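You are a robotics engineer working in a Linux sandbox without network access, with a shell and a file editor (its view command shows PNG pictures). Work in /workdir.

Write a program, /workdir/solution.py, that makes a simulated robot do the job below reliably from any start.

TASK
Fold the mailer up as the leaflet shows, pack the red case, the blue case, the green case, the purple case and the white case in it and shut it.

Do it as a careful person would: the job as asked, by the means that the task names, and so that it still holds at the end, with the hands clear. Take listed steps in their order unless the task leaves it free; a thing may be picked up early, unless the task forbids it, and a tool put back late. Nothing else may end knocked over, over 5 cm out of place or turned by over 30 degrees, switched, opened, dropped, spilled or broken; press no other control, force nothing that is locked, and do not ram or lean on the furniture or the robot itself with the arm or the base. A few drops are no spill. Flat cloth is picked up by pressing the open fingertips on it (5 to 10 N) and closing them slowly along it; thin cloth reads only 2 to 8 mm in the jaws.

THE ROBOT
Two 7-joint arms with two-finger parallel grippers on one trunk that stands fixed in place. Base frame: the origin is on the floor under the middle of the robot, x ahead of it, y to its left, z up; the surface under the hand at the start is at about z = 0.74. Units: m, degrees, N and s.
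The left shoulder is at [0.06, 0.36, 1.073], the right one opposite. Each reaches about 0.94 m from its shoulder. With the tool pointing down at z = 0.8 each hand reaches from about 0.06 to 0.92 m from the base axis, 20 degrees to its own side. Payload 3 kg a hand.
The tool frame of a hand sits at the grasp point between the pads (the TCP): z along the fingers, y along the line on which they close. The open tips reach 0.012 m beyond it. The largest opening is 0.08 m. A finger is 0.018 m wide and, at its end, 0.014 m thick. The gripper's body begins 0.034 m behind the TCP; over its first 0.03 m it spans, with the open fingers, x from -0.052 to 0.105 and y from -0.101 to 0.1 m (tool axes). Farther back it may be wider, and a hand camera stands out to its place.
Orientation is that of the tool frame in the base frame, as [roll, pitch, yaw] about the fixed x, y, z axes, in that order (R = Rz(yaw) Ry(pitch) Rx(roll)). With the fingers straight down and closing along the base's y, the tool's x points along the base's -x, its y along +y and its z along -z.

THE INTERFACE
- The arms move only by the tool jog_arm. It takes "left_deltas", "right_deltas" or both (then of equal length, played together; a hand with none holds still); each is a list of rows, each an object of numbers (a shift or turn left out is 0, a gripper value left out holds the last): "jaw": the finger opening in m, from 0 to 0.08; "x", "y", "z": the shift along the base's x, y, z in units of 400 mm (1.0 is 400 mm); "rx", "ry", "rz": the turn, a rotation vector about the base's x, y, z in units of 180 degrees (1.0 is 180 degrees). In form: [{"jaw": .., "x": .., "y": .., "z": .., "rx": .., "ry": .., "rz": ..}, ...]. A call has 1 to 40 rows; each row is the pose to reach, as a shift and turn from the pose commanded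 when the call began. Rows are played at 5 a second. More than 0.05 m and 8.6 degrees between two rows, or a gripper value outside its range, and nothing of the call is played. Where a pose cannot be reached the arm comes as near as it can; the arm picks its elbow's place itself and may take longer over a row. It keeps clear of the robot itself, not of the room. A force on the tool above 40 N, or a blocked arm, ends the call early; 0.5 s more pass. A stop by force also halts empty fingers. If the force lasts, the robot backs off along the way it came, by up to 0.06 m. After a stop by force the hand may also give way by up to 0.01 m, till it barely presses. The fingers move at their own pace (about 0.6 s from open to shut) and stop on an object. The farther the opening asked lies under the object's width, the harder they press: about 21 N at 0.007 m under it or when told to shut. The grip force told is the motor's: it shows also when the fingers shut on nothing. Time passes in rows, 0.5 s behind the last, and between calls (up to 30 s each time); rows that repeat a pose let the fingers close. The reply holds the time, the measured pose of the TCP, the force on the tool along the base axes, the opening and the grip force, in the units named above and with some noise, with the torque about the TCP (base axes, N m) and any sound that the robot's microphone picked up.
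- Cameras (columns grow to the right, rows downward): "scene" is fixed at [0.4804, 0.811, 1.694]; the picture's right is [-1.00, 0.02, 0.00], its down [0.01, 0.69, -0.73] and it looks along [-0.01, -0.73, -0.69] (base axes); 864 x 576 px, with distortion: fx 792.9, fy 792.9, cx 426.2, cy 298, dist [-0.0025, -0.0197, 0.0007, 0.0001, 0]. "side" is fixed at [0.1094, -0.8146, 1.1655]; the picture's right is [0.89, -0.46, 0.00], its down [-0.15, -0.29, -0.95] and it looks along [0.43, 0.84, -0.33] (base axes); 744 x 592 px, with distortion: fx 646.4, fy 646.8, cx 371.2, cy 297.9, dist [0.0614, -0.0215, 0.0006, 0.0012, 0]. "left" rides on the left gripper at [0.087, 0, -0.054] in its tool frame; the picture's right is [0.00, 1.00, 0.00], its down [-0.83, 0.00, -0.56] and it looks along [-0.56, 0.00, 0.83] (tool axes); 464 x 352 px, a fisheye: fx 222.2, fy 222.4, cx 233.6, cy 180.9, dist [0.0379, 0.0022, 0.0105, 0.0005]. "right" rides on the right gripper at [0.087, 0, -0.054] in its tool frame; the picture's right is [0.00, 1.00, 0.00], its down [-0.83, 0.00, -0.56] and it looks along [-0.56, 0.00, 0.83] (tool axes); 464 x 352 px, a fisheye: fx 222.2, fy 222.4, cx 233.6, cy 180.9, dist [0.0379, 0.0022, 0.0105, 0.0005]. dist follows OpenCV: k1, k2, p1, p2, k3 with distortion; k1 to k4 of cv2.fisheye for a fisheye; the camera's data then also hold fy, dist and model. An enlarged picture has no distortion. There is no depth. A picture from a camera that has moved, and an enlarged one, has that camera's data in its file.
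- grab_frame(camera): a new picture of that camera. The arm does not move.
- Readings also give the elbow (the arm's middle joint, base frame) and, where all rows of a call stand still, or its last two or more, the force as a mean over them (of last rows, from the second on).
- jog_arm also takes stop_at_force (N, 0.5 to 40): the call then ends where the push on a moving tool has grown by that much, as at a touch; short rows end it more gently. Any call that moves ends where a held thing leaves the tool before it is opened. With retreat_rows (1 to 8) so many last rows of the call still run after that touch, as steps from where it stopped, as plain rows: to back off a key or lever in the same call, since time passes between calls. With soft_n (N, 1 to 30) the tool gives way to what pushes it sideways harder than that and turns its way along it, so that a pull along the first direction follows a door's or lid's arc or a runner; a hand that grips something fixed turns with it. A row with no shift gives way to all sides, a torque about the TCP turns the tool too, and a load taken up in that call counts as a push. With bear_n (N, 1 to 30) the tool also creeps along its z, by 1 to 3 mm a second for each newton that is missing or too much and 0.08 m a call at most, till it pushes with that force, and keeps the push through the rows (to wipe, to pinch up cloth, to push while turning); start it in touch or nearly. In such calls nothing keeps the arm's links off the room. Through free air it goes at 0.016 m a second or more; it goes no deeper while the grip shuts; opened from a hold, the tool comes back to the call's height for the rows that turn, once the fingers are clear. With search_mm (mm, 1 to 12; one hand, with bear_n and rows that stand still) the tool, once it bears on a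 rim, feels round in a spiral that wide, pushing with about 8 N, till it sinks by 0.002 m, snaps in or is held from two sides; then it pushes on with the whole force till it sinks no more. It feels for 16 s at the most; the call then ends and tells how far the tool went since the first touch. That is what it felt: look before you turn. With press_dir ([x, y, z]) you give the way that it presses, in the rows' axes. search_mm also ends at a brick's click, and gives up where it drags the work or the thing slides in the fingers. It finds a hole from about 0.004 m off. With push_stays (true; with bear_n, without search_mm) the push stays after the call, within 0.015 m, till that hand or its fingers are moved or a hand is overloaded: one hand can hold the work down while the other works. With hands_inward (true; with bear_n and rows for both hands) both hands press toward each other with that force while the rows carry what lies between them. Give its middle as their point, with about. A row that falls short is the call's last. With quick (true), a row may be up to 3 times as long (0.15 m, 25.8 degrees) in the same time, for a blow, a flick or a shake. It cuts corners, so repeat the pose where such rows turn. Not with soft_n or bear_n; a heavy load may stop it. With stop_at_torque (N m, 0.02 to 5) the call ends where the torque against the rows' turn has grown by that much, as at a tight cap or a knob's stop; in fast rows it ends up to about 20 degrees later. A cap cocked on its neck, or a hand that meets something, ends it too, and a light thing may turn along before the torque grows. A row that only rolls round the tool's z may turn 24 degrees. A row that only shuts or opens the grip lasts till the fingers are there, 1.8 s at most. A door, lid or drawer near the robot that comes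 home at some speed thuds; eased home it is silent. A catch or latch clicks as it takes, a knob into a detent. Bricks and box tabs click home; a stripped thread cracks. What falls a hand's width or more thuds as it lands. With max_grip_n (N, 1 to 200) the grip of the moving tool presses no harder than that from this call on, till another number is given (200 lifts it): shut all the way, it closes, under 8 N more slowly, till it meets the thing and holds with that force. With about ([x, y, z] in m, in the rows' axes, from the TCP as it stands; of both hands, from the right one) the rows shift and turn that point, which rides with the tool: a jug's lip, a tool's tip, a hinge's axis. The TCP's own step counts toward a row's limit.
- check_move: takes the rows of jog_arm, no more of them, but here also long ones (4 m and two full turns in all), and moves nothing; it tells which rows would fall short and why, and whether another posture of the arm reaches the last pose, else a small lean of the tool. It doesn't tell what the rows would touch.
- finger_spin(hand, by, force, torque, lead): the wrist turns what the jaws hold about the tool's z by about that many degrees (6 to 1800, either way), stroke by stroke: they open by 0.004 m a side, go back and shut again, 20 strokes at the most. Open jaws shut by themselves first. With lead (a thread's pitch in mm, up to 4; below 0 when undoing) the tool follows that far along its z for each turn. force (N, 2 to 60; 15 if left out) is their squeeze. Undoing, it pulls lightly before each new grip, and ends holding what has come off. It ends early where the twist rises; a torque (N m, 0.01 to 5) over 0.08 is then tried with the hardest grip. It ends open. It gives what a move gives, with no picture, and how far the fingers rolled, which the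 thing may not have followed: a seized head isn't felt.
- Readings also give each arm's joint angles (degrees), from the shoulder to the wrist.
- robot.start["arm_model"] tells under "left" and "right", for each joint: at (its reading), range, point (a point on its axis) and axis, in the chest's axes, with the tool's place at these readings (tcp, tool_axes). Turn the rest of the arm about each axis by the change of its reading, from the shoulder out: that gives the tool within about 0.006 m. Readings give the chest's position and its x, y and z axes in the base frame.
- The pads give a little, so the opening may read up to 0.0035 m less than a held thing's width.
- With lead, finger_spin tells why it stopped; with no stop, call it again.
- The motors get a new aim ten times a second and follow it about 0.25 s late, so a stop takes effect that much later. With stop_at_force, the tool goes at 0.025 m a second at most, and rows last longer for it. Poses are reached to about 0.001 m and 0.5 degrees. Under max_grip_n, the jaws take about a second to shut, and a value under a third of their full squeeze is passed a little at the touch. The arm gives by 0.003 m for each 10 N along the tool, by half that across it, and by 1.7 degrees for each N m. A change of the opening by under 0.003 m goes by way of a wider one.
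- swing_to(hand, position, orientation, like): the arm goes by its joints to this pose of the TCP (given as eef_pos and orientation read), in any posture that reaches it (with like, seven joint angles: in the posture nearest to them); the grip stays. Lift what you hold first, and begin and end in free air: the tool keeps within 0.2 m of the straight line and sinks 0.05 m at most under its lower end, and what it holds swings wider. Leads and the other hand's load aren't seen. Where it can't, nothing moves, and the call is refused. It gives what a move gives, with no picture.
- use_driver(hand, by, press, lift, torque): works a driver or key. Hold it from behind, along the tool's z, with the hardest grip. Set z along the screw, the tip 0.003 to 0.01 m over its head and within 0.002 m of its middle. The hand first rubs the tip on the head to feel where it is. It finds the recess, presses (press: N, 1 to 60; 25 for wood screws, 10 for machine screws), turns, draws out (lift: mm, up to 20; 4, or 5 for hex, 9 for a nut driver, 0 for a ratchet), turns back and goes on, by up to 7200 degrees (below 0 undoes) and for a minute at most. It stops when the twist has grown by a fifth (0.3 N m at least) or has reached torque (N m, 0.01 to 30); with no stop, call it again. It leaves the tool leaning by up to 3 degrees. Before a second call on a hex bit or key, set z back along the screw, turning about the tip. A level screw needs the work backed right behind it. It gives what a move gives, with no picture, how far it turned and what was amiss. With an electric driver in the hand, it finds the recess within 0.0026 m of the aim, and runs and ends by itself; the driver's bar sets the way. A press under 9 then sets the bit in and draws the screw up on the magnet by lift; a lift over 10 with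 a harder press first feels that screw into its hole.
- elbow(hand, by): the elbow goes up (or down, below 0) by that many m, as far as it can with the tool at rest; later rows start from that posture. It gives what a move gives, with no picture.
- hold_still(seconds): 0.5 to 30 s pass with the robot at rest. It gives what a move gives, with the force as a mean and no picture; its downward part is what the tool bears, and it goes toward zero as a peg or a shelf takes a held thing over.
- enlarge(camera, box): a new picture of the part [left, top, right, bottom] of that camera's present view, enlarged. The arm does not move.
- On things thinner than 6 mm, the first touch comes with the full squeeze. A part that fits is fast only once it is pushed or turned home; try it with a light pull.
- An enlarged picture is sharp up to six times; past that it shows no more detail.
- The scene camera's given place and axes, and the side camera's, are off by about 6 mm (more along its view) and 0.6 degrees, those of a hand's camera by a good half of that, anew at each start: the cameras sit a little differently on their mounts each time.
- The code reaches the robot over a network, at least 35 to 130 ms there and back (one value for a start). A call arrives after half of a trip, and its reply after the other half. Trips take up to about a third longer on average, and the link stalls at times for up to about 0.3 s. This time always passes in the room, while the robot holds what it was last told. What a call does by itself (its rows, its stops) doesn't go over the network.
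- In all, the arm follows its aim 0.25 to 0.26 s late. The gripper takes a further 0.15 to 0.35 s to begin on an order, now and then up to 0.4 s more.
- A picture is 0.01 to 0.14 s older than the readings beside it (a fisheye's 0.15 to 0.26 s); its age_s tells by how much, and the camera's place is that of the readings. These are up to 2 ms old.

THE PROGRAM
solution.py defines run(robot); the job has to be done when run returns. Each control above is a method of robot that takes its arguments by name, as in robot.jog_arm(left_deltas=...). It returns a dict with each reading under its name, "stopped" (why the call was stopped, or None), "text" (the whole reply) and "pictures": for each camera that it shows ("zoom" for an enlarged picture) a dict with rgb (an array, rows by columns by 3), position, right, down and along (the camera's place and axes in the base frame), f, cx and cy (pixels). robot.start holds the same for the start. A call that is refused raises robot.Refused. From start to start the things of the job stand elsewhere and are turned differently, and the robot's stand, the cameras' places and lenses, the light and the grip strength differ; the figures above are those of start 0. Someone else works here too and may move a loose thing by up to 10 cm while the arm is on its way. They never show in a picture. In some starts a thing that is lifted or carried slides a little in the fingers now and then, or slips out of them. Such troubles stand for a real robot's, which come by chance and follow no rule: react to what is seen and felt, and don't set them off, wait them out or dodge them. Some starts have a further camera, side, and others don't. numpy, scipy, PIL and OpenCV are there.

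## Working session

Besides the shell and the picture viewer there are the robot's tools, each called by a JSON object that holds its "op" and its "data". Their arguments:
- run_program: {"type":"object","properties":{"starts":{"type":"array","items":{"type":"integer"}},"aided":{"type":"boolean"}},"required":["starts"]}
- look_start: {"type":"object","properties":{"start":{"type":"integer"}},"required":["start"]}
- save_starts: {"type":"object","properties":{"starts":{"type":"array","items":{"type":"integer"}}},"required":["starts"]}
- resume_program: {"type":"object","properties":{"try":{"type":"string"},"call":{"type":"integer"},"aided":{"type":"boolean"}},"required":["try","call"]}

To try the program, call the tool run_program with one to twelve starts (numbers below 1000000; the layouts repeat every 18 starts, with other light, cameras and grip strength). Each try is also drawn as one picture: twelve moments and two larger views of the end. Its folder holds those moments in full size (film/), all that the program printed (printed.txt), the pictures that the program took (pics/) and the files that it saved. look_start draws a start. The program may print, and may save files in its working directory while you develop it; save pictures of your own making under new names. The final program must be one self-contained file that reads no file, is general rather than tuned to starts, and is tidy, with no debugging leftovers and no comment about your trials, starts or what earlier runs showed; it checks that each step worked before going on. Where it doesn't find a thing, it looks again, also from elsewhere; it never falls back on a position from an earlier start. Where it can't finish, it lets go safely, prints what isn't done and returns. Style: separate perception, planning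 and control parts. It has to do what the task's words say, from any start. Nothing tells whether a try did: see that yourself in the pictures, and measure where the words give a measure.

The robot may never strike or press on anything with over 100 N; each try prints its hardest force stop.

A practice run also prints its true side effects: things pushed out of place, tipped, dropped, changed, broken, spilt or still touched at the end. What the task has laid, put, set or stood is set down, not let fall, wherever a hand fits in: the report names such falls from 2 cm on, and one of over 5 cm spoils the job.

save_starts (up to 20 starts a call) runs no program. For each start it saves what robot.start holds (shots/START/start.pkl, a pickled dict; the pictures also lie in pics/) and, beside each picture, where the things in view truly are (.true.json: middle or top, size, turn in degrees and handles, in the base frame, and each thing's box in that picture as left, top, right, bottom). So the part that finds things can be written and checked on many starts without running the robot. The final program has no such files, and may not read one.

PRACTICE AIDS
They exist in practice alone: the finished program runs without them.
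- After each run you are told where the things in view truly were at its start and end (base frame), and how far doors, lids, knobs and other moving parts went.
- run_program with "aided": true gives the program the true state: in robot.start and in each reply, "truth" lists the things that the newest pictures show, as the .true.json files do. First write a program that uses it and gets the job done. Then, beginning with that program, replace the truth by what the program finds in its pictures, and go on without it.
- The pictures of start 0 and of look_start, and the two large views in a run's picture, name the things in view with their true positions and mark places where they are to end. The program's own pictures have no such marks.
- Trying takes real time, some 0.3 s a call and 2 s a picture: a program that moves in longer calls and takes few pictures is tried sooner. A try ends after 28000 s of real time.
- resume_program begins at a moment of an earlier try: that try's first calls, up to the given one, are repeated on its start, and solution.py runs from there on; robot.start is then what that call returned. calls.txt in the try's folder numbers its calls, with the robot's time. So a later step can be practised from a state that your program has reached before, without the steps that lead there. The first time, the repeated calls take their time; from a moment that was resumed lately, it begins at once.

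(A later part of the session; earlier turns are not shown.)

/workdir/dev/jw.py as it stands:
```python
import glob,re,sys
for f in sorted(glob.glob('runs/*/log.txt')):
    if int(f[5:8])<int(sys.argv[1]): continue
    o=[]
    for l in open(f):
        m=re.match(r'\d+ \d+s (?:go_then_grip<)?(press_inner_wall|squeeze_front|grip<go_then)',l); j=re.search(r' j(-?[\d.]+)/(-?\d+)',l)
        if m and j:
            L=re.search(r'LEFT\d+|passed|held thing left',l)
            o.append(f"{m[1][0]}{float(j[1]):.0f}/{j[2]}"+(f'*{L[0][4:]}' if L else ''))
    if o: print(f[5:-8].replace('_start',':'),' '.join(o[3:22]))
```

{"op": "run_program", "data": {"starts": [110,108,64,100,92,90], "aided": true}}

```text
start 110: the program ran to its end; ended at 424 s after 181 calls; force stops 0; side effects: none; picture: runs/108_start110/film.png
truly, at the start (base frame, m): mailer middle [0.475, 0.051, 0.741], turned -59.0 degrees; red case middle [0.431, 0.257, 0.753], turned 66.0 degrees; mailer inside top [0.477, 0.052, 0.743], turned -59.0 degrees; blue case middle [0.532, 0.301, 0.753], turned 43.0 degrees; green case middle [0.66, 0.266, 0.753], turned 142.0 degrees; purple case middle [0.492, -0.165, 0.753], turned 76.0 degrees; white case middle [0.705, -0.128, 0.753], turned -162.0 degrees; mailer right side middle [0.535, -0.048, 0.741], turned to 0.0 degrees (shut 90.0, open 0.0); mailer right front ear middle [0.469, -0.087, 0.741], turned to 0.0 degrees (shut 90.0, open 0.0); mailer right back ear middle [0.598, -0.009, 0.741], turned to 0.0 degrees (shut 90.0, open 0.0); claw ring pattern middle [0.561, 0.487, 0.766], turned -99.0 degrees; mailer left lid wing middle [0.548, 0.217, 0.741], turned to 0.0 degrees (shut 90.0, open 0.0); wooden cloth tray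 middle [0.564, -0.32, 0.76], turned -90.0 degrees; mailer right lid wing middle [0.656, 0.036, 0.741], turned to 0.0 degrees (shut 90.0, open 0.0); mailer front wall middle [0.411, 0.012, 0.741], turned to -0.0 degrees (shut 90.0, open 0.0); mailer left back ear middle [0.48, 0.188, 0.741], turned to 0.0 degrees (shut 90.0, open 0.0)
truly, at the end (base frame, m): mailer middle [0.448, 0.051, 0.741], turned -92.0 degrees; red case middle [0.431, 0.257, 0.753], turned 66.0 degrees; mailer inside top [0.449, 0.051, 0.743], turned -92.0 degrees; blue case middle [0.532, 0.301, 0.753], turned 43.0 degrees; green case middle [0.66, 0.266, 0.753], turned 142.0 degrees; purple case middle [0.492, -0.165, 0.753], turned 76.0 degrees; white case middle [0.705, -0.128, 0.753], turned -162.0 degrees; mailer right side middle [0.444, -0.045, 0.76], turned to 90.6 degrees (shut 90.0, open 0.0); mailer left side middle [0.451, 0.147, 0.76], turned to 91.9 degrees (shut 90.0, open 0.0); mailer left front ear middle [0.397, 0.126, 0.759], turned to 89.5 degrees (shut 90.0, open 0.0); mailer right front ear middle [0.391, -0.02, 0.76], turned to 89.5 degrees (shut 90.0, open 0.0); mailer right back ear middle [0.497, -0.026, 0.76], turned to 93.0 degrees (shut 90.0, open 0.0); mailer wall top middle [0.394, 0.053, 0.779], turned to 79.9 degrees (shut 90.0, open 0.0); mailer left back ear middle [0.501, 0.124, 0.759], turned to 96.0 degrees (shut 90.0, open 0.0); mailer inner wall middle [0.398, 0.053, 0.762], turned to 98.8 degrees (shut 90.0, open 0.0); mailer front wall middle [0.391, 0.053, 0.76], turned to 89.3 degrees (shut 90.0, open 0.0)
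truly, parts that move: mailer right side turns from 90 (shut) to 0 (open) degrees: 0 at the start, 0 to 156.9 on the way, 90.6 at the end; mailer right front ear turns from 90 (shut) to 0 (open) degrees: 0 at the start, -67.5 to 146.7 on the way, 89.5 at the end; mailer right back ear turns from 90 (shut) to 0 (open) degrees: 0 at the start, -67.5 to 161.1 on the way, 93 at the end; mailer left lid wing turns from 90 (shut) to 0 (open) degrees: 0 at the start, 0 to 0.2 on the way, 0.2 at the end; mailer right lid wing turns from 90 (shut) to 0 (open) degrees: 0 at the start, 0 to 0 on the way, -0 at the end; mailer front wall turns from 90 (shut) to 0 (open) degrees: -0 at the start, -0 to 91.7 on the way, 89.3 at the end; mailer left back ear turns from 90 (shut) to 0 (open) degrees: 0 at the start, -70.3 to 166.1 on the way, 96 at the end; mailer lid turns from 90 (shut) to 0 (open) degrees: -0 at the start, -0.1 to -0 on the way, -0 at the end

start 108: the program ran to its end; ended at 404 s after 169 calls; force stops 0; side effects: none; picture: runs/108_start108/film.png
truly, at the start (base frame, m): mailer middle [0.489, -0.114, 0.741], turned -69.0 degrees; red case middle [0.492, 0.09, 0.753], turned -16.0 degrees; mailer inside top [0.49, -0.113, 0.743], turned -69.0 degrees; blue case middle [0.728, 0.063, 0.753], turned -87.0 degrees; green case middle [0.41, 0.102, 0.753], turned -126.0 degrees; purple case middle [0.701, -0.251, 0.753], turned 151.0 degrees; white case middle [0.586, -0.291, 0.753], turned -14.0 degrees; mailer right front ear middle [0.459, -0.248, 0.741], turned to 0.0 degrees (shut 90.0, open 0.0); mailer right side middle [0.53, -0.222, 0.741], turned to 0.0 degrees (shut 90.0, open 0.0); mailer right back ear middle [0.599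, -0.194, 0.741], turned to 0.0 degrees (shut 90.0, open 0.0); mailer front wall middle [0.418, -0.141, 0.741], turned to -0.0 degrees (shut 90.0, open 0.0); mailer wall top middle [0.398, -0.149, 0.741], turned to -0.0 degrees (shut 90.0, open 0.0); mailer inner wall middle [0.378, -0.157, 0.741], turned to -0.0 degrees (shut 90.0, open 0.0); wooden cloth tray middle [0.564, -0.42, 0.76], turned -90.0 degrees; mailer back wall middle [0.559, -0.087, 0.741], turned to -0.0 degrees (shut 90.0, open 0.0); mailer left lid wing middle [0.589, 0.037, 0.741], turned to 0.0 degrees (shut 90.0, open 0.0)
truly, at the end (base frame, m): mailer middle [0.439, -0.078, 0.741], turned -91.0 degrees; red case middle [0.505, 0.102, 0.753], turned 0.0 degrees; mailer inside top [0.44, -0.078, 0.743], turned -91.0 degrees; blue case middle [0.728, 0.063, 0.753], turned -87.0 degrees; green case middle [0.41, 0.102, 0.753], turned -126.0 degrees; purple case middle [0.701, -0.251, 0.753], turned 151.0 degrees; white case middle [0.586, -0.291, 0.753], turned -14.0 degrees; mailer right side middle [0.437, -0.174, 0.76], turned to 91.8 degrees (shut 90.0, open 0.0); mailer left side middle [0.44, 0.018, 0.76], turned to 91.8 degrees (shut 90.0, open 0.0); mailer right front ear middle [0.384, -0.15, 0.759], turned to 89.5 degrees (shut 90.0, open 0.0); mailer left front ear middle [0.386, -0.004, 0.759], turned to 89.5 degrees (shut 90.0, open 0.0); mailer wall top middle [0.385, -0.077, 0.779], turned to 80.2 degrees (shut 90.0, open 0.0); mailer right back ear middle [0.491, -0.154, 0.759], turned to 88.8 degrees (shut 90.0, open 0.0); mailer left back ear middle [0.494, -0.004, 0.759], turned to 88.2 degrees (shut 90.0, open 0.0); mailer inner wall middle [0.389, -0.077, 0.762], turned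 to 98.6 degrees (shut 90.0, open 0.0); mailer front wall middle [0.382, -0.077, 0.76], turned to 89.3 degrees (shut 90.0, open 0.0)
truly, parts that move: mailer right front ear turns from 90 (shut) to 0 (open) degrees: 0 at the start, -68.1 to 152.5 on the way, 89.5 at the end; mailer right side turns from 90 (shut) to 0 (open) degrees: 0 at the start, 0 to 157.1 on the way, 91.8 at the end; mailer right back ear turns from 90 (shut) to 0 (open) degrees: 0 at the start, -68 to 154.2 on the way, 88.8 at the end; mailer front wall turns from 90 (shut) to 0 (open) degrees: -0 at the start, -0 to 91.7 on the way, 89.3 at the end; mailer wall top turns from 90 (shut) to 0 (open) degrees: -0 at the start, -0 to 99.4 on the way, 80.2 at the end; mailer inner wall turns from 90 (shut) to 0 (open) degrees: -0 at the start, -0 to 112.2 on the way, 98.6 at the end; mailer back wall turns from 90 (shut) to 0 (open) degrees: -0 at the start, -0 to 1.3 on the way, 0.1 at the end; mailer left lid wing turns from 90 (shut) to 0 (open) degrees: 0 at the start, 0 to 0 on the way, -0 at the end

start 64: the program ran to its end; ended at 396 s after 178 calls; force stops 0; side effects: none; picture: runs/108_start64/film.png
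truly, at the start (base frame, m): mailer middle [0.6, -0.054, 0.741], turned -79.0 degrees; red case middle [0.487, 0.157, 0.753], turned 23.0 degrees; mailer inside top [0.601, -0.053, 0.743], turned -79.0 degrees; blue case middle [0.717, 0.18, 0.753], turned 103.0 degrees; green case middle [0.788, 0.208, 0.753], turned -72.0 degrees; purple case middle [0.496, -0.229, 0.753], turned -119.0 degrees; white case middle [0.822, -0.175, 0.753], turned -138.0 degrees; mailer right front ear middle [0.548, -0.181, 0.741], turned to 0.0 degrees (shut 90.0, open 0.0); mailer right side middle [0.622, -0.167, 0.741], turned to 0.0 degrees (shut 90.0, open 0.0); mailer inner wall middle [0.483, -0.077, 0.741], turned to -0.0 degrees (shut 90.0, open 0.0); mailer wall top middle [0.504, -0.073, 0.741], turned to -0.0 degrees (shut 90.0, open 0.0); mailer front wall middle [0.526, -0.068, 0.741], turned to -0.0 degrees (shut 90.0, open 0.0); wooden cloth tray middle [0.614, -0.37, 0.76], turned -90.0 degrees; mailer right back ear middle [0.695, -0.152, 0.741], turned to 0.0 degrees (shut 90.0, open 0.0); claw ring pattern middle [0.611, 0.437, 0.766], turned -99.0 degrees; mailer back wall middle [0.674, -0.039, 0.741], turned to -0.0 degrees (shut 90.0, open 0.0)
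truly, at the end (base frame, m): mailer middle [0.489, -0.017, 0.742], turned -91.0 degrees; red case middle [0.487, 0.157, 0.753], turned 23.0 degrees; mailer inside top [0.49, -0.017, 0.743], turned -91.0 degrees; blue case middle [0.717, 0.18, 0.753], turned 103.0 degrees; green case middle [0.788, 0.208, 0.753], turned -72.0 degrees; purple case middle [0.496, -0.229, 0.753], turned -119.0 degrees; white case middle [0.822, -0.175, 0.753], turned -138.0 degrees; mailer right side middle [0.487, -0.113, 0.76], turned to 90.8 degrees (shut 90.0, open 0.0); mailer left side middle [0.49, 0.08, 0.76], turned to 90.4 degrees (shut 90.0, open 0.0); mailer right front ear middle [0.434, -0.089, 0.76], turned to 89.5 degrees (shut 90.0, open 0.0); mailer left front ear middle [0.436, 0.058, 0.76], turned to 89.5 degrees (shut 90.0, open 0.0); mailer right back ear middle [0.541, -0.092, 0.76], turned to 89.9 degrees (shut 90.0, open 0.0); mailer wall top middle [0.435, -0.016, 0.779], turned to 82.3 degrees (shut 90.0, open 0.0); mailer left back ear middle [0.543, 0.058, 0.76], turned to 89.6 degrees (shut 90.0, open 0.0); mailer inner wall middle [0.439, -0.016, 0.761], turned to 96.5 degrees (shut 90.0, open 0.0); mailer front wall middle [0.432, -0.016, 0.76], turned to 89.2 degrees (shut 90.0, open 0.0)
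truly, parts that move: mailer right front ear turns from 90 (shut) to 0 (open) degrees: 0 at the start, -63.6 to 150.6 on the way, 89.5 at the end; mailer right side turns from 90 (shut) to 0 (open) degrees: 0 at the start, 0 to 155.7 on the way, 90.8 at the end; mailer inner wall turns from 90 (shut) to 0 (open) degrees: -0 at the start, -0 to 109.7 on the way, 96.5 at the end; mailer wall top turns from 90 (shut) to 0 (open) degrees: -0 at the start, -0 to 98.7 on the way, 82.3 at the end; mailer front wall turns from 90 (shut) to 0 (open) degrees: -0 at the start, -0 to 91.4 on the way, 89.2 at the end; mailer right back ear turns from 90 (shut) to 0 (open) degrees: 0 at the start, -63.6 to 155.6 on the way, 89.9 at the end; mailer back wall turns from 90 (shut) to 0 (open) degrees: -0 at the start, -0.1 to 2.3 on the way, -0 at the end; mailer left side turns from 90 (shut) to 0 (open) degrees: 0 at the start, 0 to 157.2 on the way, 90.4 at the end

start 100: the program ran to its end; ended at 500 s after 222 calls; force stops 0; side effects: none; picture: runs/108_start100/film.png
truly, at the start (base frame, m): mailer middle [0.6, -0.054, 0.741], turned -79.0 degrees; red case middle [0.487, 0.157, 0.753], turned 23.0 degrees; mailer inside top [0.601, -0.054, 0.743], turned -79.0 degrees; blue case middle [0.717, 0.18, 0.753], turned 103.0 degrees; green case middle [0.788, 0.208, 0.753], turned -72.0 degrees; purple case middle [0.496, -0.229, 0.753], turned -119.0 degrees; white case middle [0.822, -0.175, 0.753], turned -138.0 degrees; mailer right front ear middle [0.548, -0.181, 0.741], turned to 0.0 degrees (shut 90.0, open 0.0); mailer right side middle [0.622, -0.167, 0.741], turned to 0.0 degrees (shut 90.0, open 0.0); wooden cloth tray middle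 [0.614, -0.37, 0.76], turned -90.0 degrees; mailer inner wall middle [0.483, -0.077, 0.741], turned to -0.0 degrees (shut 90.0, open 0.0); mailer wall top middle [0.504, -0.073, 0.741], turned to -0.0 degrees (shut 90.0, open 0.0); mailer front wall middle [0.526, -0.069, 0.741], turned to -0.0 degrees (shut 90.0, open 0.0); mailer right back ear middle [0.695, -0.152, 0.741], turned to 0.0 degrees (shut 90.0, open 0.0); claw ring pattern middle [0.611, 0.437, 0.766], turned -99.0 degrees; casting flask middle [0.784, 0.43, 0.816], turned 90.0 degrees
truly, at the end (base frame, m): mailer middle [0.5, -0.011, 0.741], turned -89.0 degrees; red case middle [0.488, 0.183, 0.753], turned 1.0 degrees; mailer inside top [0.502, -0.011, 0.743], turned -89.0 degrees; blue case middle [0.717, 0.18, 0.753], turned 103.0 degrees; green case middle [0.788, 0.208, 0.753], turned -72.0 degrees; purple case middle [0.496, -0.229, 0.753], turned -119.0 degrees; white case middle [0.822, -0.175, 0.753], turned -138.0 degrees; mailer right side middle [0.501, -0.108, 0.76], turned to 90.5 degrees (shut 90.0, open 0.0); mailer left side middle [0.498, 0.085, 0.76], turned to 90.5 degrees (shut 90.0, open 0.0); mailer right front ear middle [0.448, -0.086, 0.76], turned to 89.5 degrees (shut 90.0, open 0.0); mailer left front ear middle [0.445, 0.061, 0.76], turned to 89.5 degrees (shut 90.0, open 0.0); mailer wall top middle [0.446, -0.012, 0.779], turned to 80.2 degrees (shut 90.0, open 0.0); mailer left back ear middle [0.551, 0.065, 0.76], turned to 93.4 degrees (shut 90.0, open 0.0); mailer right back ear middle [0.553, -0.086, 0.76], turned to 94.4 degrees (shut 90.0, open 0.0); mailer inner wall middle [0.45, -0.012, 0.762], turned to 98.6 degrees (shut 90.0, open 0.0); mailer front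 wall middle [0.443, -0.012, 0.76], turned to 89.3 degrees (shut 90.0, open 0.0)
truly, parts that move: mailer right front ear turns from 90 (shut) to 0 (open) degrees: 0 at the start, -58 to 149.4 on the way, 89.5 at the end; mailer right side turns from 90 (shut) to 0 (open) degrees: 0 at the start, 0 to 154 on the way, 90.5 at the end; mailer inner wall turns from 90 (shut) to 0 (open) degrees: -0 at the start, -0.6 to 109.4 on the way, 98.6 at the end; mailer wall top turns from 90 (shut) to 0 (open) degrees: -0 at the start, -0.4 to 98.8 on the way, 80.2 at the end; mailer front wall turns from 90 (shut) to 0 (open) degrees: -0 at the start, -0 to 91.4 on the way, 89.3 at the end; mailer right back ear turns from 90 (shut) to 0 (open) degrees: 0 at the start, -58 to 163.4 on the way, 94.4 at the end; mailer left side turns from 90 (shut) to 0 (open) degrees: 0 at the start, 0 to 152.9 on the way, 90.5 at the end; mailer left back ear turns from 90 (shut) to 0 (open) degrees: 0 at the start, -54.6 to 162.2 on the way, 93.4 at the end
Looking again: the finger slipped over the edge of the card
Looking again: the finger slipped over the edge of the card

start 92: the program ran to its end; ended at 377 s after 159 calls; force stops 0; side effects: none; picture: runs/108_start92/film.png
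truly, at the start (base frame, m): mailer middle [0.475, 0.051, 0.741], turned -59.0 degrees; red case middle [0.431, 0.257, 0.753], turned 66.0 degrees; mailer inside top [0.477, 0.052, 0.743], turned -59.0 degrees; blue case middle [0.532, 0.301, 0.753], turned 43.0 degrees; green case middle [0.66, 0.266, 0.753], turned 142.0 degrees; purple case middle [0.492, -0.165, 0.753], turned 76.0 degrees; white case middle [0.705, -0.128, 0.753], turned -162.0 degrees; mailer right back ear middle [0.598, -0.01, 0.741], turned to 0.0 degrees (shut 90.0, open 0.0); mailer right side middle [0.535, -0.048, 0.741], turned to 0.0 degrees (shut 90.0, open 0.0); mailer leaflet middle [0.896, -0.07, 0.873], turned -91.0 degrees; mailer right lid wing middle [0.656, 0.036, 0.741], turned to 0.0 degrees (shut 90.0, open 0.0); mailer right front ear middle [0.469, -0.087, 0.741], turned to 0.0 degrees (shut 90.0, open 0.0); wooden cloth tray middle [0.564, -0.32, 0.76], turned -90.0 degrees; mailer back wall middle [0.54, 0.089, 0.741], turned to -0.0 degrees (shut 90.0, open 0.0); mailer lid middle [0.6, 0.125, 0.741], turned to -0.0 degrees (shut 90.0, open 0.0); claw ring pattern middle [0.561, 0.487, 0.766], turned -99.0 degrees
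truly, at the end (base frame, m): mailer middle [0.439, 0.05, 0.741], turned -89.0 degrees; red case middle [0.431, 0.257, 0.753], turned 66.0 degrees; mailer inside top [0.441, 0.05, 0.743], turned -89.0 degrees; blue case middle [0.532, 0.301, 0.753], turned 43.0 degrees; green case middle [0.66, 0.266, 0.753], turned 142.0 degrees; purple case middle [0.492, -0.165, 0.753], turned 76.0 degrees; white case middle [0.705, -0.128, 0.753], turned -162.0 degrees; mailer left side middle [0.438, 0.146, 0.76], turned to 91.8 degrees (shut 90.0, open 0.0); mailer right side middle [0.441, -0.046, 0.76], turned to 91.6 degrees (shut 90.0, open 0.0); mailer left front ear middle [0.385, 0.123, 0.759], turned to 89.5 degrees (shut 90.0, open 0.0); mailer right front ear middle [0.387, -0.024, 0.759], turned to 89.5 degrees (shut 90.0, open 0.0); mailer left back ear middle [0.492, 0.126, 0.759], turned to 88.8 degrees (shut 90.0, open 0.0); mailer wall top middle [0.386, 0.05, 0.779], turned to 79.8 degrees (shut 90.0, open 0.0); mailer right back ear middle [0.494, -0.023, 0.759], turned to 90.4 degrees (shut 90.0, open 0.0); mailer inner wall middle [0.39, 0.05, 0.762], turned to 98.9 degrees (shut 90.0, open 0.0); mailer front wall middle [0.383, 0.05, 0.76], turned to 89.3 degrees (shut 90.0, open 0.0)
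truly, parts that move: mailer right back ear turns from 90 (shut) to 0 (open) degrees: 0 at the start, -64.7 to 156.6 on the way, 90.4 at the end; mailer right side turns from 90 (shut) to 0 (open) degrees: 0 at the start, 0 to 156 on the way, 91.6 at the end; mailer right lid wing turns from 90 (shut) to 0 (open) degrees: 0 at the start, 0 to 0 on the way, 0 at the end; mailer right front ear turns from 90 (shut) to 0 (open) degrees: 0 at the start, -64.7 to 151.3 on the way, 89.5 at the end; mailer back wall turns from 90 (shut) to 0 (open) degrees: -0 at the start, -0 to 2.3 on the way, 0 at the end; mailer lid turns from 90 (shut) to 0 (open) degrees: -0 at the start, -0.1 to -0 on the way, -0 at the end; mailer left lid wing turns from 90 (shut) to 0 (open) degrees: 0 at the start, 0 to 0.2 on the way, 0.2 at the end; mailer lid flap turns from 90 (shut) to 0 (open) degrees: 0 at the start, 0 to 0 on the way, 0 at the end

start 90: the program ran to its end; ended at 411 s after 181 calls; force stops 0; side effects: none; picture: runs/108_start90/film.png
truly, at the start (base frame, m): mailer middle [0.489, -0.114, 0.741], turned -69.0 degrees; red case middle [0.492, 0.09, 0.753], turned -16.0 degrees; mailer inside top [0.49, -0.113, 0.743], turned -69.0 degrees; blue case middle [0.728, 0.063, 0.753], turned -87.0 degrees; green case middle [0.41, 0.102, 0.753], turned -126.0 degrees; purple case middle [0.701, -0.251, 0.753], turned 151.0 degrees; white case middle [0.586, -0.291, 0.753], turned -14.0 degrees; mailer left lid wing middle [0.589, 0.037, 0.741], turned to 0.0 degrees (shut 90.0, open 0.0); mailer left back ear middle [0.517, 0.02, 0.741], turned to 0.0 degrees (shut 90.0, open 0.0); mailer left side middle [0.447, -0.006, 0.741], turned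 to 0.0 degrees (shut 90.0, open 0.0); mailer right front ear middle [0.459, -0.248, 0.741], turned to 0.0 degrees (shut 90.0, open 0.0); mailer right side middle [0.53, -0.222, 0.741], turned to 0.0 degrees (shut 90.0, open 0.0); claw ring pattern middle [0.561, 0.387, 0.766], turned -99.0 degrees; mailer lid middle [0.624, -0.062, 0.741], turned to -0.0 degrees (shut 90.0, open 0.0); mailer front wall middle [0.418, -0.141, 0.741], turned to -0.0 degrees (shut 90.0, open 0.0); mailer wall top middle [0.398, -0.149, 0.741], turned to -0.0 degrees (shut 90.0, open 0.0)
truly, at the end (base frame, m): mailer middle [0.44, -0.067, 0.741], turned -92.0 degrees; red case middle [0.489, 0.13, 0.753], turned 0.0 degrees; mailer inside top [0.442, -0.067, 0.743], turned -92.0 degrees; blue case middle [0.728, 0.063, 0.753], turned -87.0 degrees; green case middle [0.39, 0.129, 0.753], turned -90.0 degrees; purple case middle [0.701, -0.251, 0.753], turned 151.0 degrees; white case middle [0.586, -0.291, 0.753], turned -14.0 degrees; mailer right side middle [0.437, -0.163, 0.76], turned to 90.6 degrees (shut 90.0, open 0.0); mailer left side middle [0.443, 0.029, 0.76], turned to 90.6 degrees (shut 90.0, open 0.0); mailer left front ear middle [0.389, 0.008, 0.76], turned to 89.5 degrees (shut 90.0, open 0.0); mailer right front ear middle [0.385, -0.139, 0.76], turned to 89.5 degrees (shut 90.0, open 0.0); mailer wall top middle [0.387, -0.065, 0.779], turned to 80.3 degrees (shut 90.0, open 0.0); mailer right back ear middle [0.493, -0.144, 0.76], turned to 86.1 degrees (shut 90.0, open 0.0); mailer left back ear middle [0.496, 0.006, 0.76], turned to 90.3 degrees (shut 90.0, open 0.0); mailer inner wall middle [0.391, -0.065, 0.762], turned to 98.4 degrees (shut 90.0, open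 0.0); mailer front wall middle [0.384, -0.065, 0.76], turned to 89.3 degrees (shut 90.0, open 0.0)
truly, parts that move: mailer left lid wing turns from 90 (shut) to 0 (open) degrees: 0 at the start, 0 to 0 on the way, 0 at the end; mailer left back ear turns from 90 (shut) to 0 (open) degrees: 0 at the start, -69.7 to 156.4 on the way, 90.3 at the end; mailer left side turns from 90 (shut) to 0 (open) degrees: 0 at the start, 0 to 157.6 on the way, 90.6 at the end; mailer right front ear turns from 90 (shut) to 0 (open) degrees: 0 at the start, -62.4 to 148.1 on the way, 89.5 at the end; mailer right side turns from 90 (shut) to 0 (open) degrees: 0 at the start, 0 to 155.3 on the way, 90.6 at the end; mailer lid turns from 90 (shut) to 0 (open) degrees: -0 at the start, -0.1 to -0 on the way, -0 at the end; mailer front wall turns from 90 (shut) to 0 (open) degrees: -0 at the start, -0 to 91.4 on the way, 89.3 at the end; mailer wall top turns from 90 (shut) to 0 (open) degrees: -0 at the start, -0 to 98.8 on the way, 80.3 at the end
```

```bash
cd /workdir; python3 dev/jw.py 108; ./lg 108 | grep -E '==|TRUE|PRINT' | cut -c1-120; ./lg 108_start100 1 | head -70
```

```text
108:100 p34/0 p30/1*6 p30/1 p30/1 s24/4*3 s25/10 s22/14 s18/17 s9/27
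108:108 p34/0 p30/1 p30/0 p30/1 s26/1*3 s23/8 s19/12 s28/0*3 s9/44
108:110 p34/0 p30/4*6 p31/1 p31/1 s22/16*3 s24/10 s22/16 s19/16 s9/28
108:64 p34/0 p45/0*6 p32/8 p30/3*4 s28/6 s23/9 s20/11 s15/4 s9/27
108:90 p34/0 p30/3 p30/2*5 p30/0 p30/2 s27/5 s24/13 s20/10 s16/11 s9/36
108:92 p34/1 p30/1 p30/2 p30/2 s26/3 s24/10 s22/21 s18/17 s9/35
== 108_start100
  PRINT Looking again: the finger slipped over the edge of the card
  PRINT Looking again: the finger slipped over the edge of the card
  TRUE clicks 2 fw=89 wt=80 iw=99 bw=0 l=-0 f=-0 s+=90 fe+=90 be+=94 w+=0 s-=90 fe-=90 be-=93 w-=0 | r[-194.   -9.   13.
== 108_start108
  TRUE clicks 2 fw=89 wt=80 iw=99 bw=0 l=-0 f=-0 s+=92 fe+=90 be+=89 w+=0 s-=92 fe-=90 be-=88 w-=-0 | r[-181.   63.   13
== 108_start110
  TRUE clicks 2 fw=89 wt=80 iw=99 bw=0 l=-0 f=-0 s+=91 fe+=90 be+=93 w+=-0 s-=92 fe-=90 be-=96 w-=0 | r[-205.  -24.   13
== 108_start64
  TRUE clicks 2 fw=89 wt=82 iw=96 bw=-0 l=-0 f=0 s+=91 fe+=90 be+=90 w+=0 s-=90 fe-=90 be-=90 w-=-0 | r[-174.   -5.   13
== 108_start90
  TRUE clicks 2 fw=89 wt=80 iw=98 bw=0 l=-0 f=-0 s+=91 fe+=90 be+=86 w+=0 s-=91 fe-=90 be-=90 w-=0 | r[-199.   42.   13.
== 108_start92
  TRUE clicks 2 fw=89 wt=80 iw=99 bw=0 l=-0 f=0 s+=92 fe+=90 be+=90 w+=0 s-=92 fe-=90 be-=89 w-=0 | r[-207.   -4.   13.]
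== 108_start100
#### 1 folding up the sides (call 9, 9 s)
  CASES  red:[488. 158.] m0.79 e1.6 a-1
12 18s move_case<carry |l 488,157.7,21.9 F1,1,0 j51.8/0 r[1 0 9] t0 | 
13 20s grip<move_case |l 488,157.7,22.0 F0,-0,0 j36.3/27 r[1 0 9] t0 | 
14 22s move_case<carry |l 488,158.0,69.9 F-0,-0,0 j36.3/27 r[1 0 9] t0 | 
15 23s move_case<carry |l 488,182.7,70.5 F1,0,-0 j36.3/27 r[1 0 8] t0 | 
16 26s lower_case<move_case |l 488,183.7,28.2 F-0,-1,-0 j36.3/27 r[1 0 9] t0 | 
17 28s lower_case<move_case |l 489,182.8,22.0 F-0,-0,-0 j36.3/27 r[1 0 9] t0 |  touch
18 29s grip<release_case |l 489,182.8,22.0 F-0,-0,-0 j44.3/0 r[1 0 9] t0 | 
19 31s release_case<move_case |l 489,182.2,83.4 F0,-0,-0 j44.3/0 r[ 1  1 70] t0 | 
21 36s swing_elbow<pin J[[-22, 42, 60, 111, -42, 47, -21], [-6, 17, 18, 117, -7, 47, -74]] | 
23 40s descend<lower |l -64,0.0,20.8 F-1,-0,1 j55.6/0 | 
24 43s feel_for<touch |l -64,-0.2,16.3 F0,-1,0 j55.6/0 |  touch
25 45s hold_down<hold_down |l -64,0.4,15.7 F-6,-6,25 j55.3/0 | 
27 49s descend<lower |l y-0.0 F27 |r 149,-0.9,17.9 F1,1,0 j0.0/21 | 
28 52s feel_for<touch |l y-0.1 F28 |r 149,-1.5,12.5 F-0,-0,0 j0.0/20 |  touch
29 54s pry_up<fold_panel |l y-0.0 F28 |r 143,-1.7,12.9 F4,-1,-0 j0.0/21 | 
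30 56s pry_up<fold_panel |l y-0.1 F28 |r 142,-1.5,12.6 F12,-1,0 j0.0/21 | 
31 62s pry_up<fold_panel |l y0.1 F29 |r 127,-1.0,38.5 F1,-1,-0 j0.0/21 | s+=4
32 63s pry_up<fold_panel |l y-0.1 F29 |r 148,-1.3,34.1 F-1,-0,0 j0.0/20 | 
33 65s fold_panel<fold_sides |l y-0.3 F28 |r 147,-0.1,13.4 F-0,-1,0 j0.0/21 | 
34 69s fold_panel<fold_sides |l y0.0 F28 |r 99,0.0,49.8 F0,-4,17 j0.0/21 | s+=101 M0.7,0.1,-78 t0
35 70s fold_panel<fold_sides |l y-0.2 F27 |r 134,-0.6,36.7 F-1,1,-1 j0.0/21 | s+=50
  PRINT Looking again: the finger slipped over the edge of the card
36 72s let_go<fold_sides |l y9.9 F26 |r 626,-186.0,109.5 F0,-1,-1 j0.0/21 | 
40 76s swing_elbow<raise_elbows J[[9, 29, 18, 105, -11, 47, -57], [-1, 23, 20, 114, -11, 45, -66]] | 
  FIT 2v matched 0.99 cpu 0.7 err [ 0.9  1.3 -0.8] s+=49/50 fe+=0/-0 be+=0/0
42 81s swing_elbow<pin J[[-22, 43, 60, 110, -43, 48, -21], [-7, 18, 19, 117, -8, 47, -74]] | 
44 85s descend<lower |l -64,-0.8,20.8 F1,-0,0 j55.6/0 | 
45 87s feel_for<touch |l -64,-0.7,16.6 F-0,-0,0 j55.6/0 |  touch
46 90s hold_down<hold_down |l -63,0.6,15.9 F-6,-4,24 j55.9/1 | 
48 94s descend<lower |l y-0.6 F27 |r 151,-0.2,15.9 F-0,-0,-0 j0.0/21 | 
49 99s fold_panel<fold_sides |l y-0.6 F28 |r 102,-0.1,43.2 F3,0,1 j0.0/21 | s+=101
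50 102s fold_panel<fold_sides |l y-0.6 F31 |r 82,0.6,32.0 F10,-5,12 j0.0/21 | s+=145 fe+=-22 be+=-22
51 114s wait<fold_panel |l y1.1 F30 |r y2.4 F9 | s+=154 fe+=-58 be+=-58
52 117s fold_panel<fold_sides |l y-0.4 F30 |r 129,-0.6,64.5 F-1,-0,-0 j0.0/22 | s+=92 fe+=-31 be+=-31
53 118s let_go<fold_sides |l y9.3 F30 |r 629,-178.1,110.4 F-1,-0,-0 j0.0/21 | 
57 123s swing_elbow<raise_elbows J[[9, 29, 18, 105, -11, 47, -57], [-2, 24, 20, 113, -11, 45, -65]] | 
  FIT 2v matched 0.99 cpu 0.8 err [ 0.9  1.3 -0.7] s+=95/92 fe+=-32/-31 be+=-32/-31
59 128s swing_elbow<pin J[[4, 22, 18, 110, -9, 50, -63], [-35, 40, 62, 114, -37, 49, -56]] | 
61 132s descend<lower |r -63,0.1,22.2 F1,-1,0 j55.9/0 | 
62 134s feel_for<touch |r -63,0.2,16.3 F1,0,0 j55.9/0 |  touch
63 137s hold_down<hold_down |r -63,0.8,15.7 F-1,-8,25 j55.8/0 | 
65 141s descend<lower |l 149,-1.3,18.1 F-0,0,0 j0.2/19 |r y0.3 F29 | 
66 144s feel_for<touch |l 148,-1.5,12.6 F0,1,-0 j0.2/18 |r y0.3 F30 |  touch
67 146s pry_up<fold_panel |l 141,-1.2,13.6 F3,-0,0 j0.2/18 |r y0.3 F30 | 
68 148s pry_up<fold_panel |l 141,-0.0,13.4 F10,-1,2 j0.2/19 |r y0.6 F29 |  M-1.5,-0.3,-79 t0
69 149s pry_up<fold_panel |l 141,0.1,13.4 F12,-2,2 j0.2/19 |r y0.5 F30 | 
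70 155s pry_up<fold_panel |l 125,-1.0,39.9 F-1,0,0 j0.2/18 |r y0.5 F29 | s-=5
71 156s pry_up<fold_panel |l 147,-0.4,34.9 F-0,1,-0 j0.2/19 |r y0.2 F28 | 
72 158s fold_panel<fold_sides |l 145,-1.2,14.2 F-1,1,0 j0.2/18 |r y0.3 F29 | 
73 162s fold_panel<fold_sides |l 97,1.5,49.9 F1,-1,13 j0.2/19 |r y0.6 F28 | s-=102 M-2.2,0.1,-79 t0
74 163s fold_panel<fold_sides |l 133,-0.4,37.4 F1,0,-0 j0.2/19 |r y0.3 F28 | s-=50
  PRINT Looking again: the finger slipped over the edge of the card
75 165s let_go<fold_sides |l 578,76.1,111.8 F0,1,-0 j0.2/18 |r y-117.6 F28 | 
79 170s swing_elbow<raise_elbows J[[9, 29, 18, 105, -12, 49, -57], [0, 24, 18, 113, -10, 44, -66]] | 
  FIT 2v matched 0.99 cpu 0.7 err [0.3 0.7 0.1] s-=49/50 fe-=0/0 be-=0/0
81 174s swing_elbow<pin J[[4, 23, 18, 109, -10, 50, -63], [-34, 41, 61, 113, -36, 49, -57]] | 
83 178s descend<lower |r -64,0.9,20.7 F0,-0,0 j56.0/0 | 
84 180s feel_for<touch |r -65,-0.1,16.6 F-0,0,1 j56.0/0 |  touch
85 183s hold_down<hold_down |r -65,0.2,15.8 F-2,-6,25 j56.0/0 | 
87 188s descend<lower |l 150,1.5,16.0 F-1,-0,0 j0.1/19 |r y0.1 F27 | 
88 192s fold_panel<fold_sides |l 101,0.1,42.8 F3,0,-0 j0.1/20 |r y0.1 F27 | s-=99
89 195s fold_panel<fold_sides |l 81,0.3,31.6 F12,-4,15 j0.1/19 |r y0.2 F30 | s-=145 fe-=-22 be-=-22
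90 208s wait<fold_panel |l y1.7 F9 |r y1.6 F30 | s-=153 fe-=-55 be-=-55
91 210s fold_panel<fold_sides |l 129,-0.4,64.4 F0,0,-0 j0.1/19 |r y0.6 F28 | s-=91 fe-=-29 be-=-29
92 212s let_go<fold_sides |l 582,70.1,110.7 F-0,-1,1 j0.1/20 |r y-118.8 F29 | 
96 217s swing_elbow<raise_elbows J[[8, 29, 19, 104, -12, 49, -57], [0, 24, 18, 112, -10, 45, -66]] | 
  FIT 2v matched 0.99 cpu 0.6 err [ 0.4  0.8 -0.8] s-=95/91 fe-=-31/-29 be-=-31/-29
```

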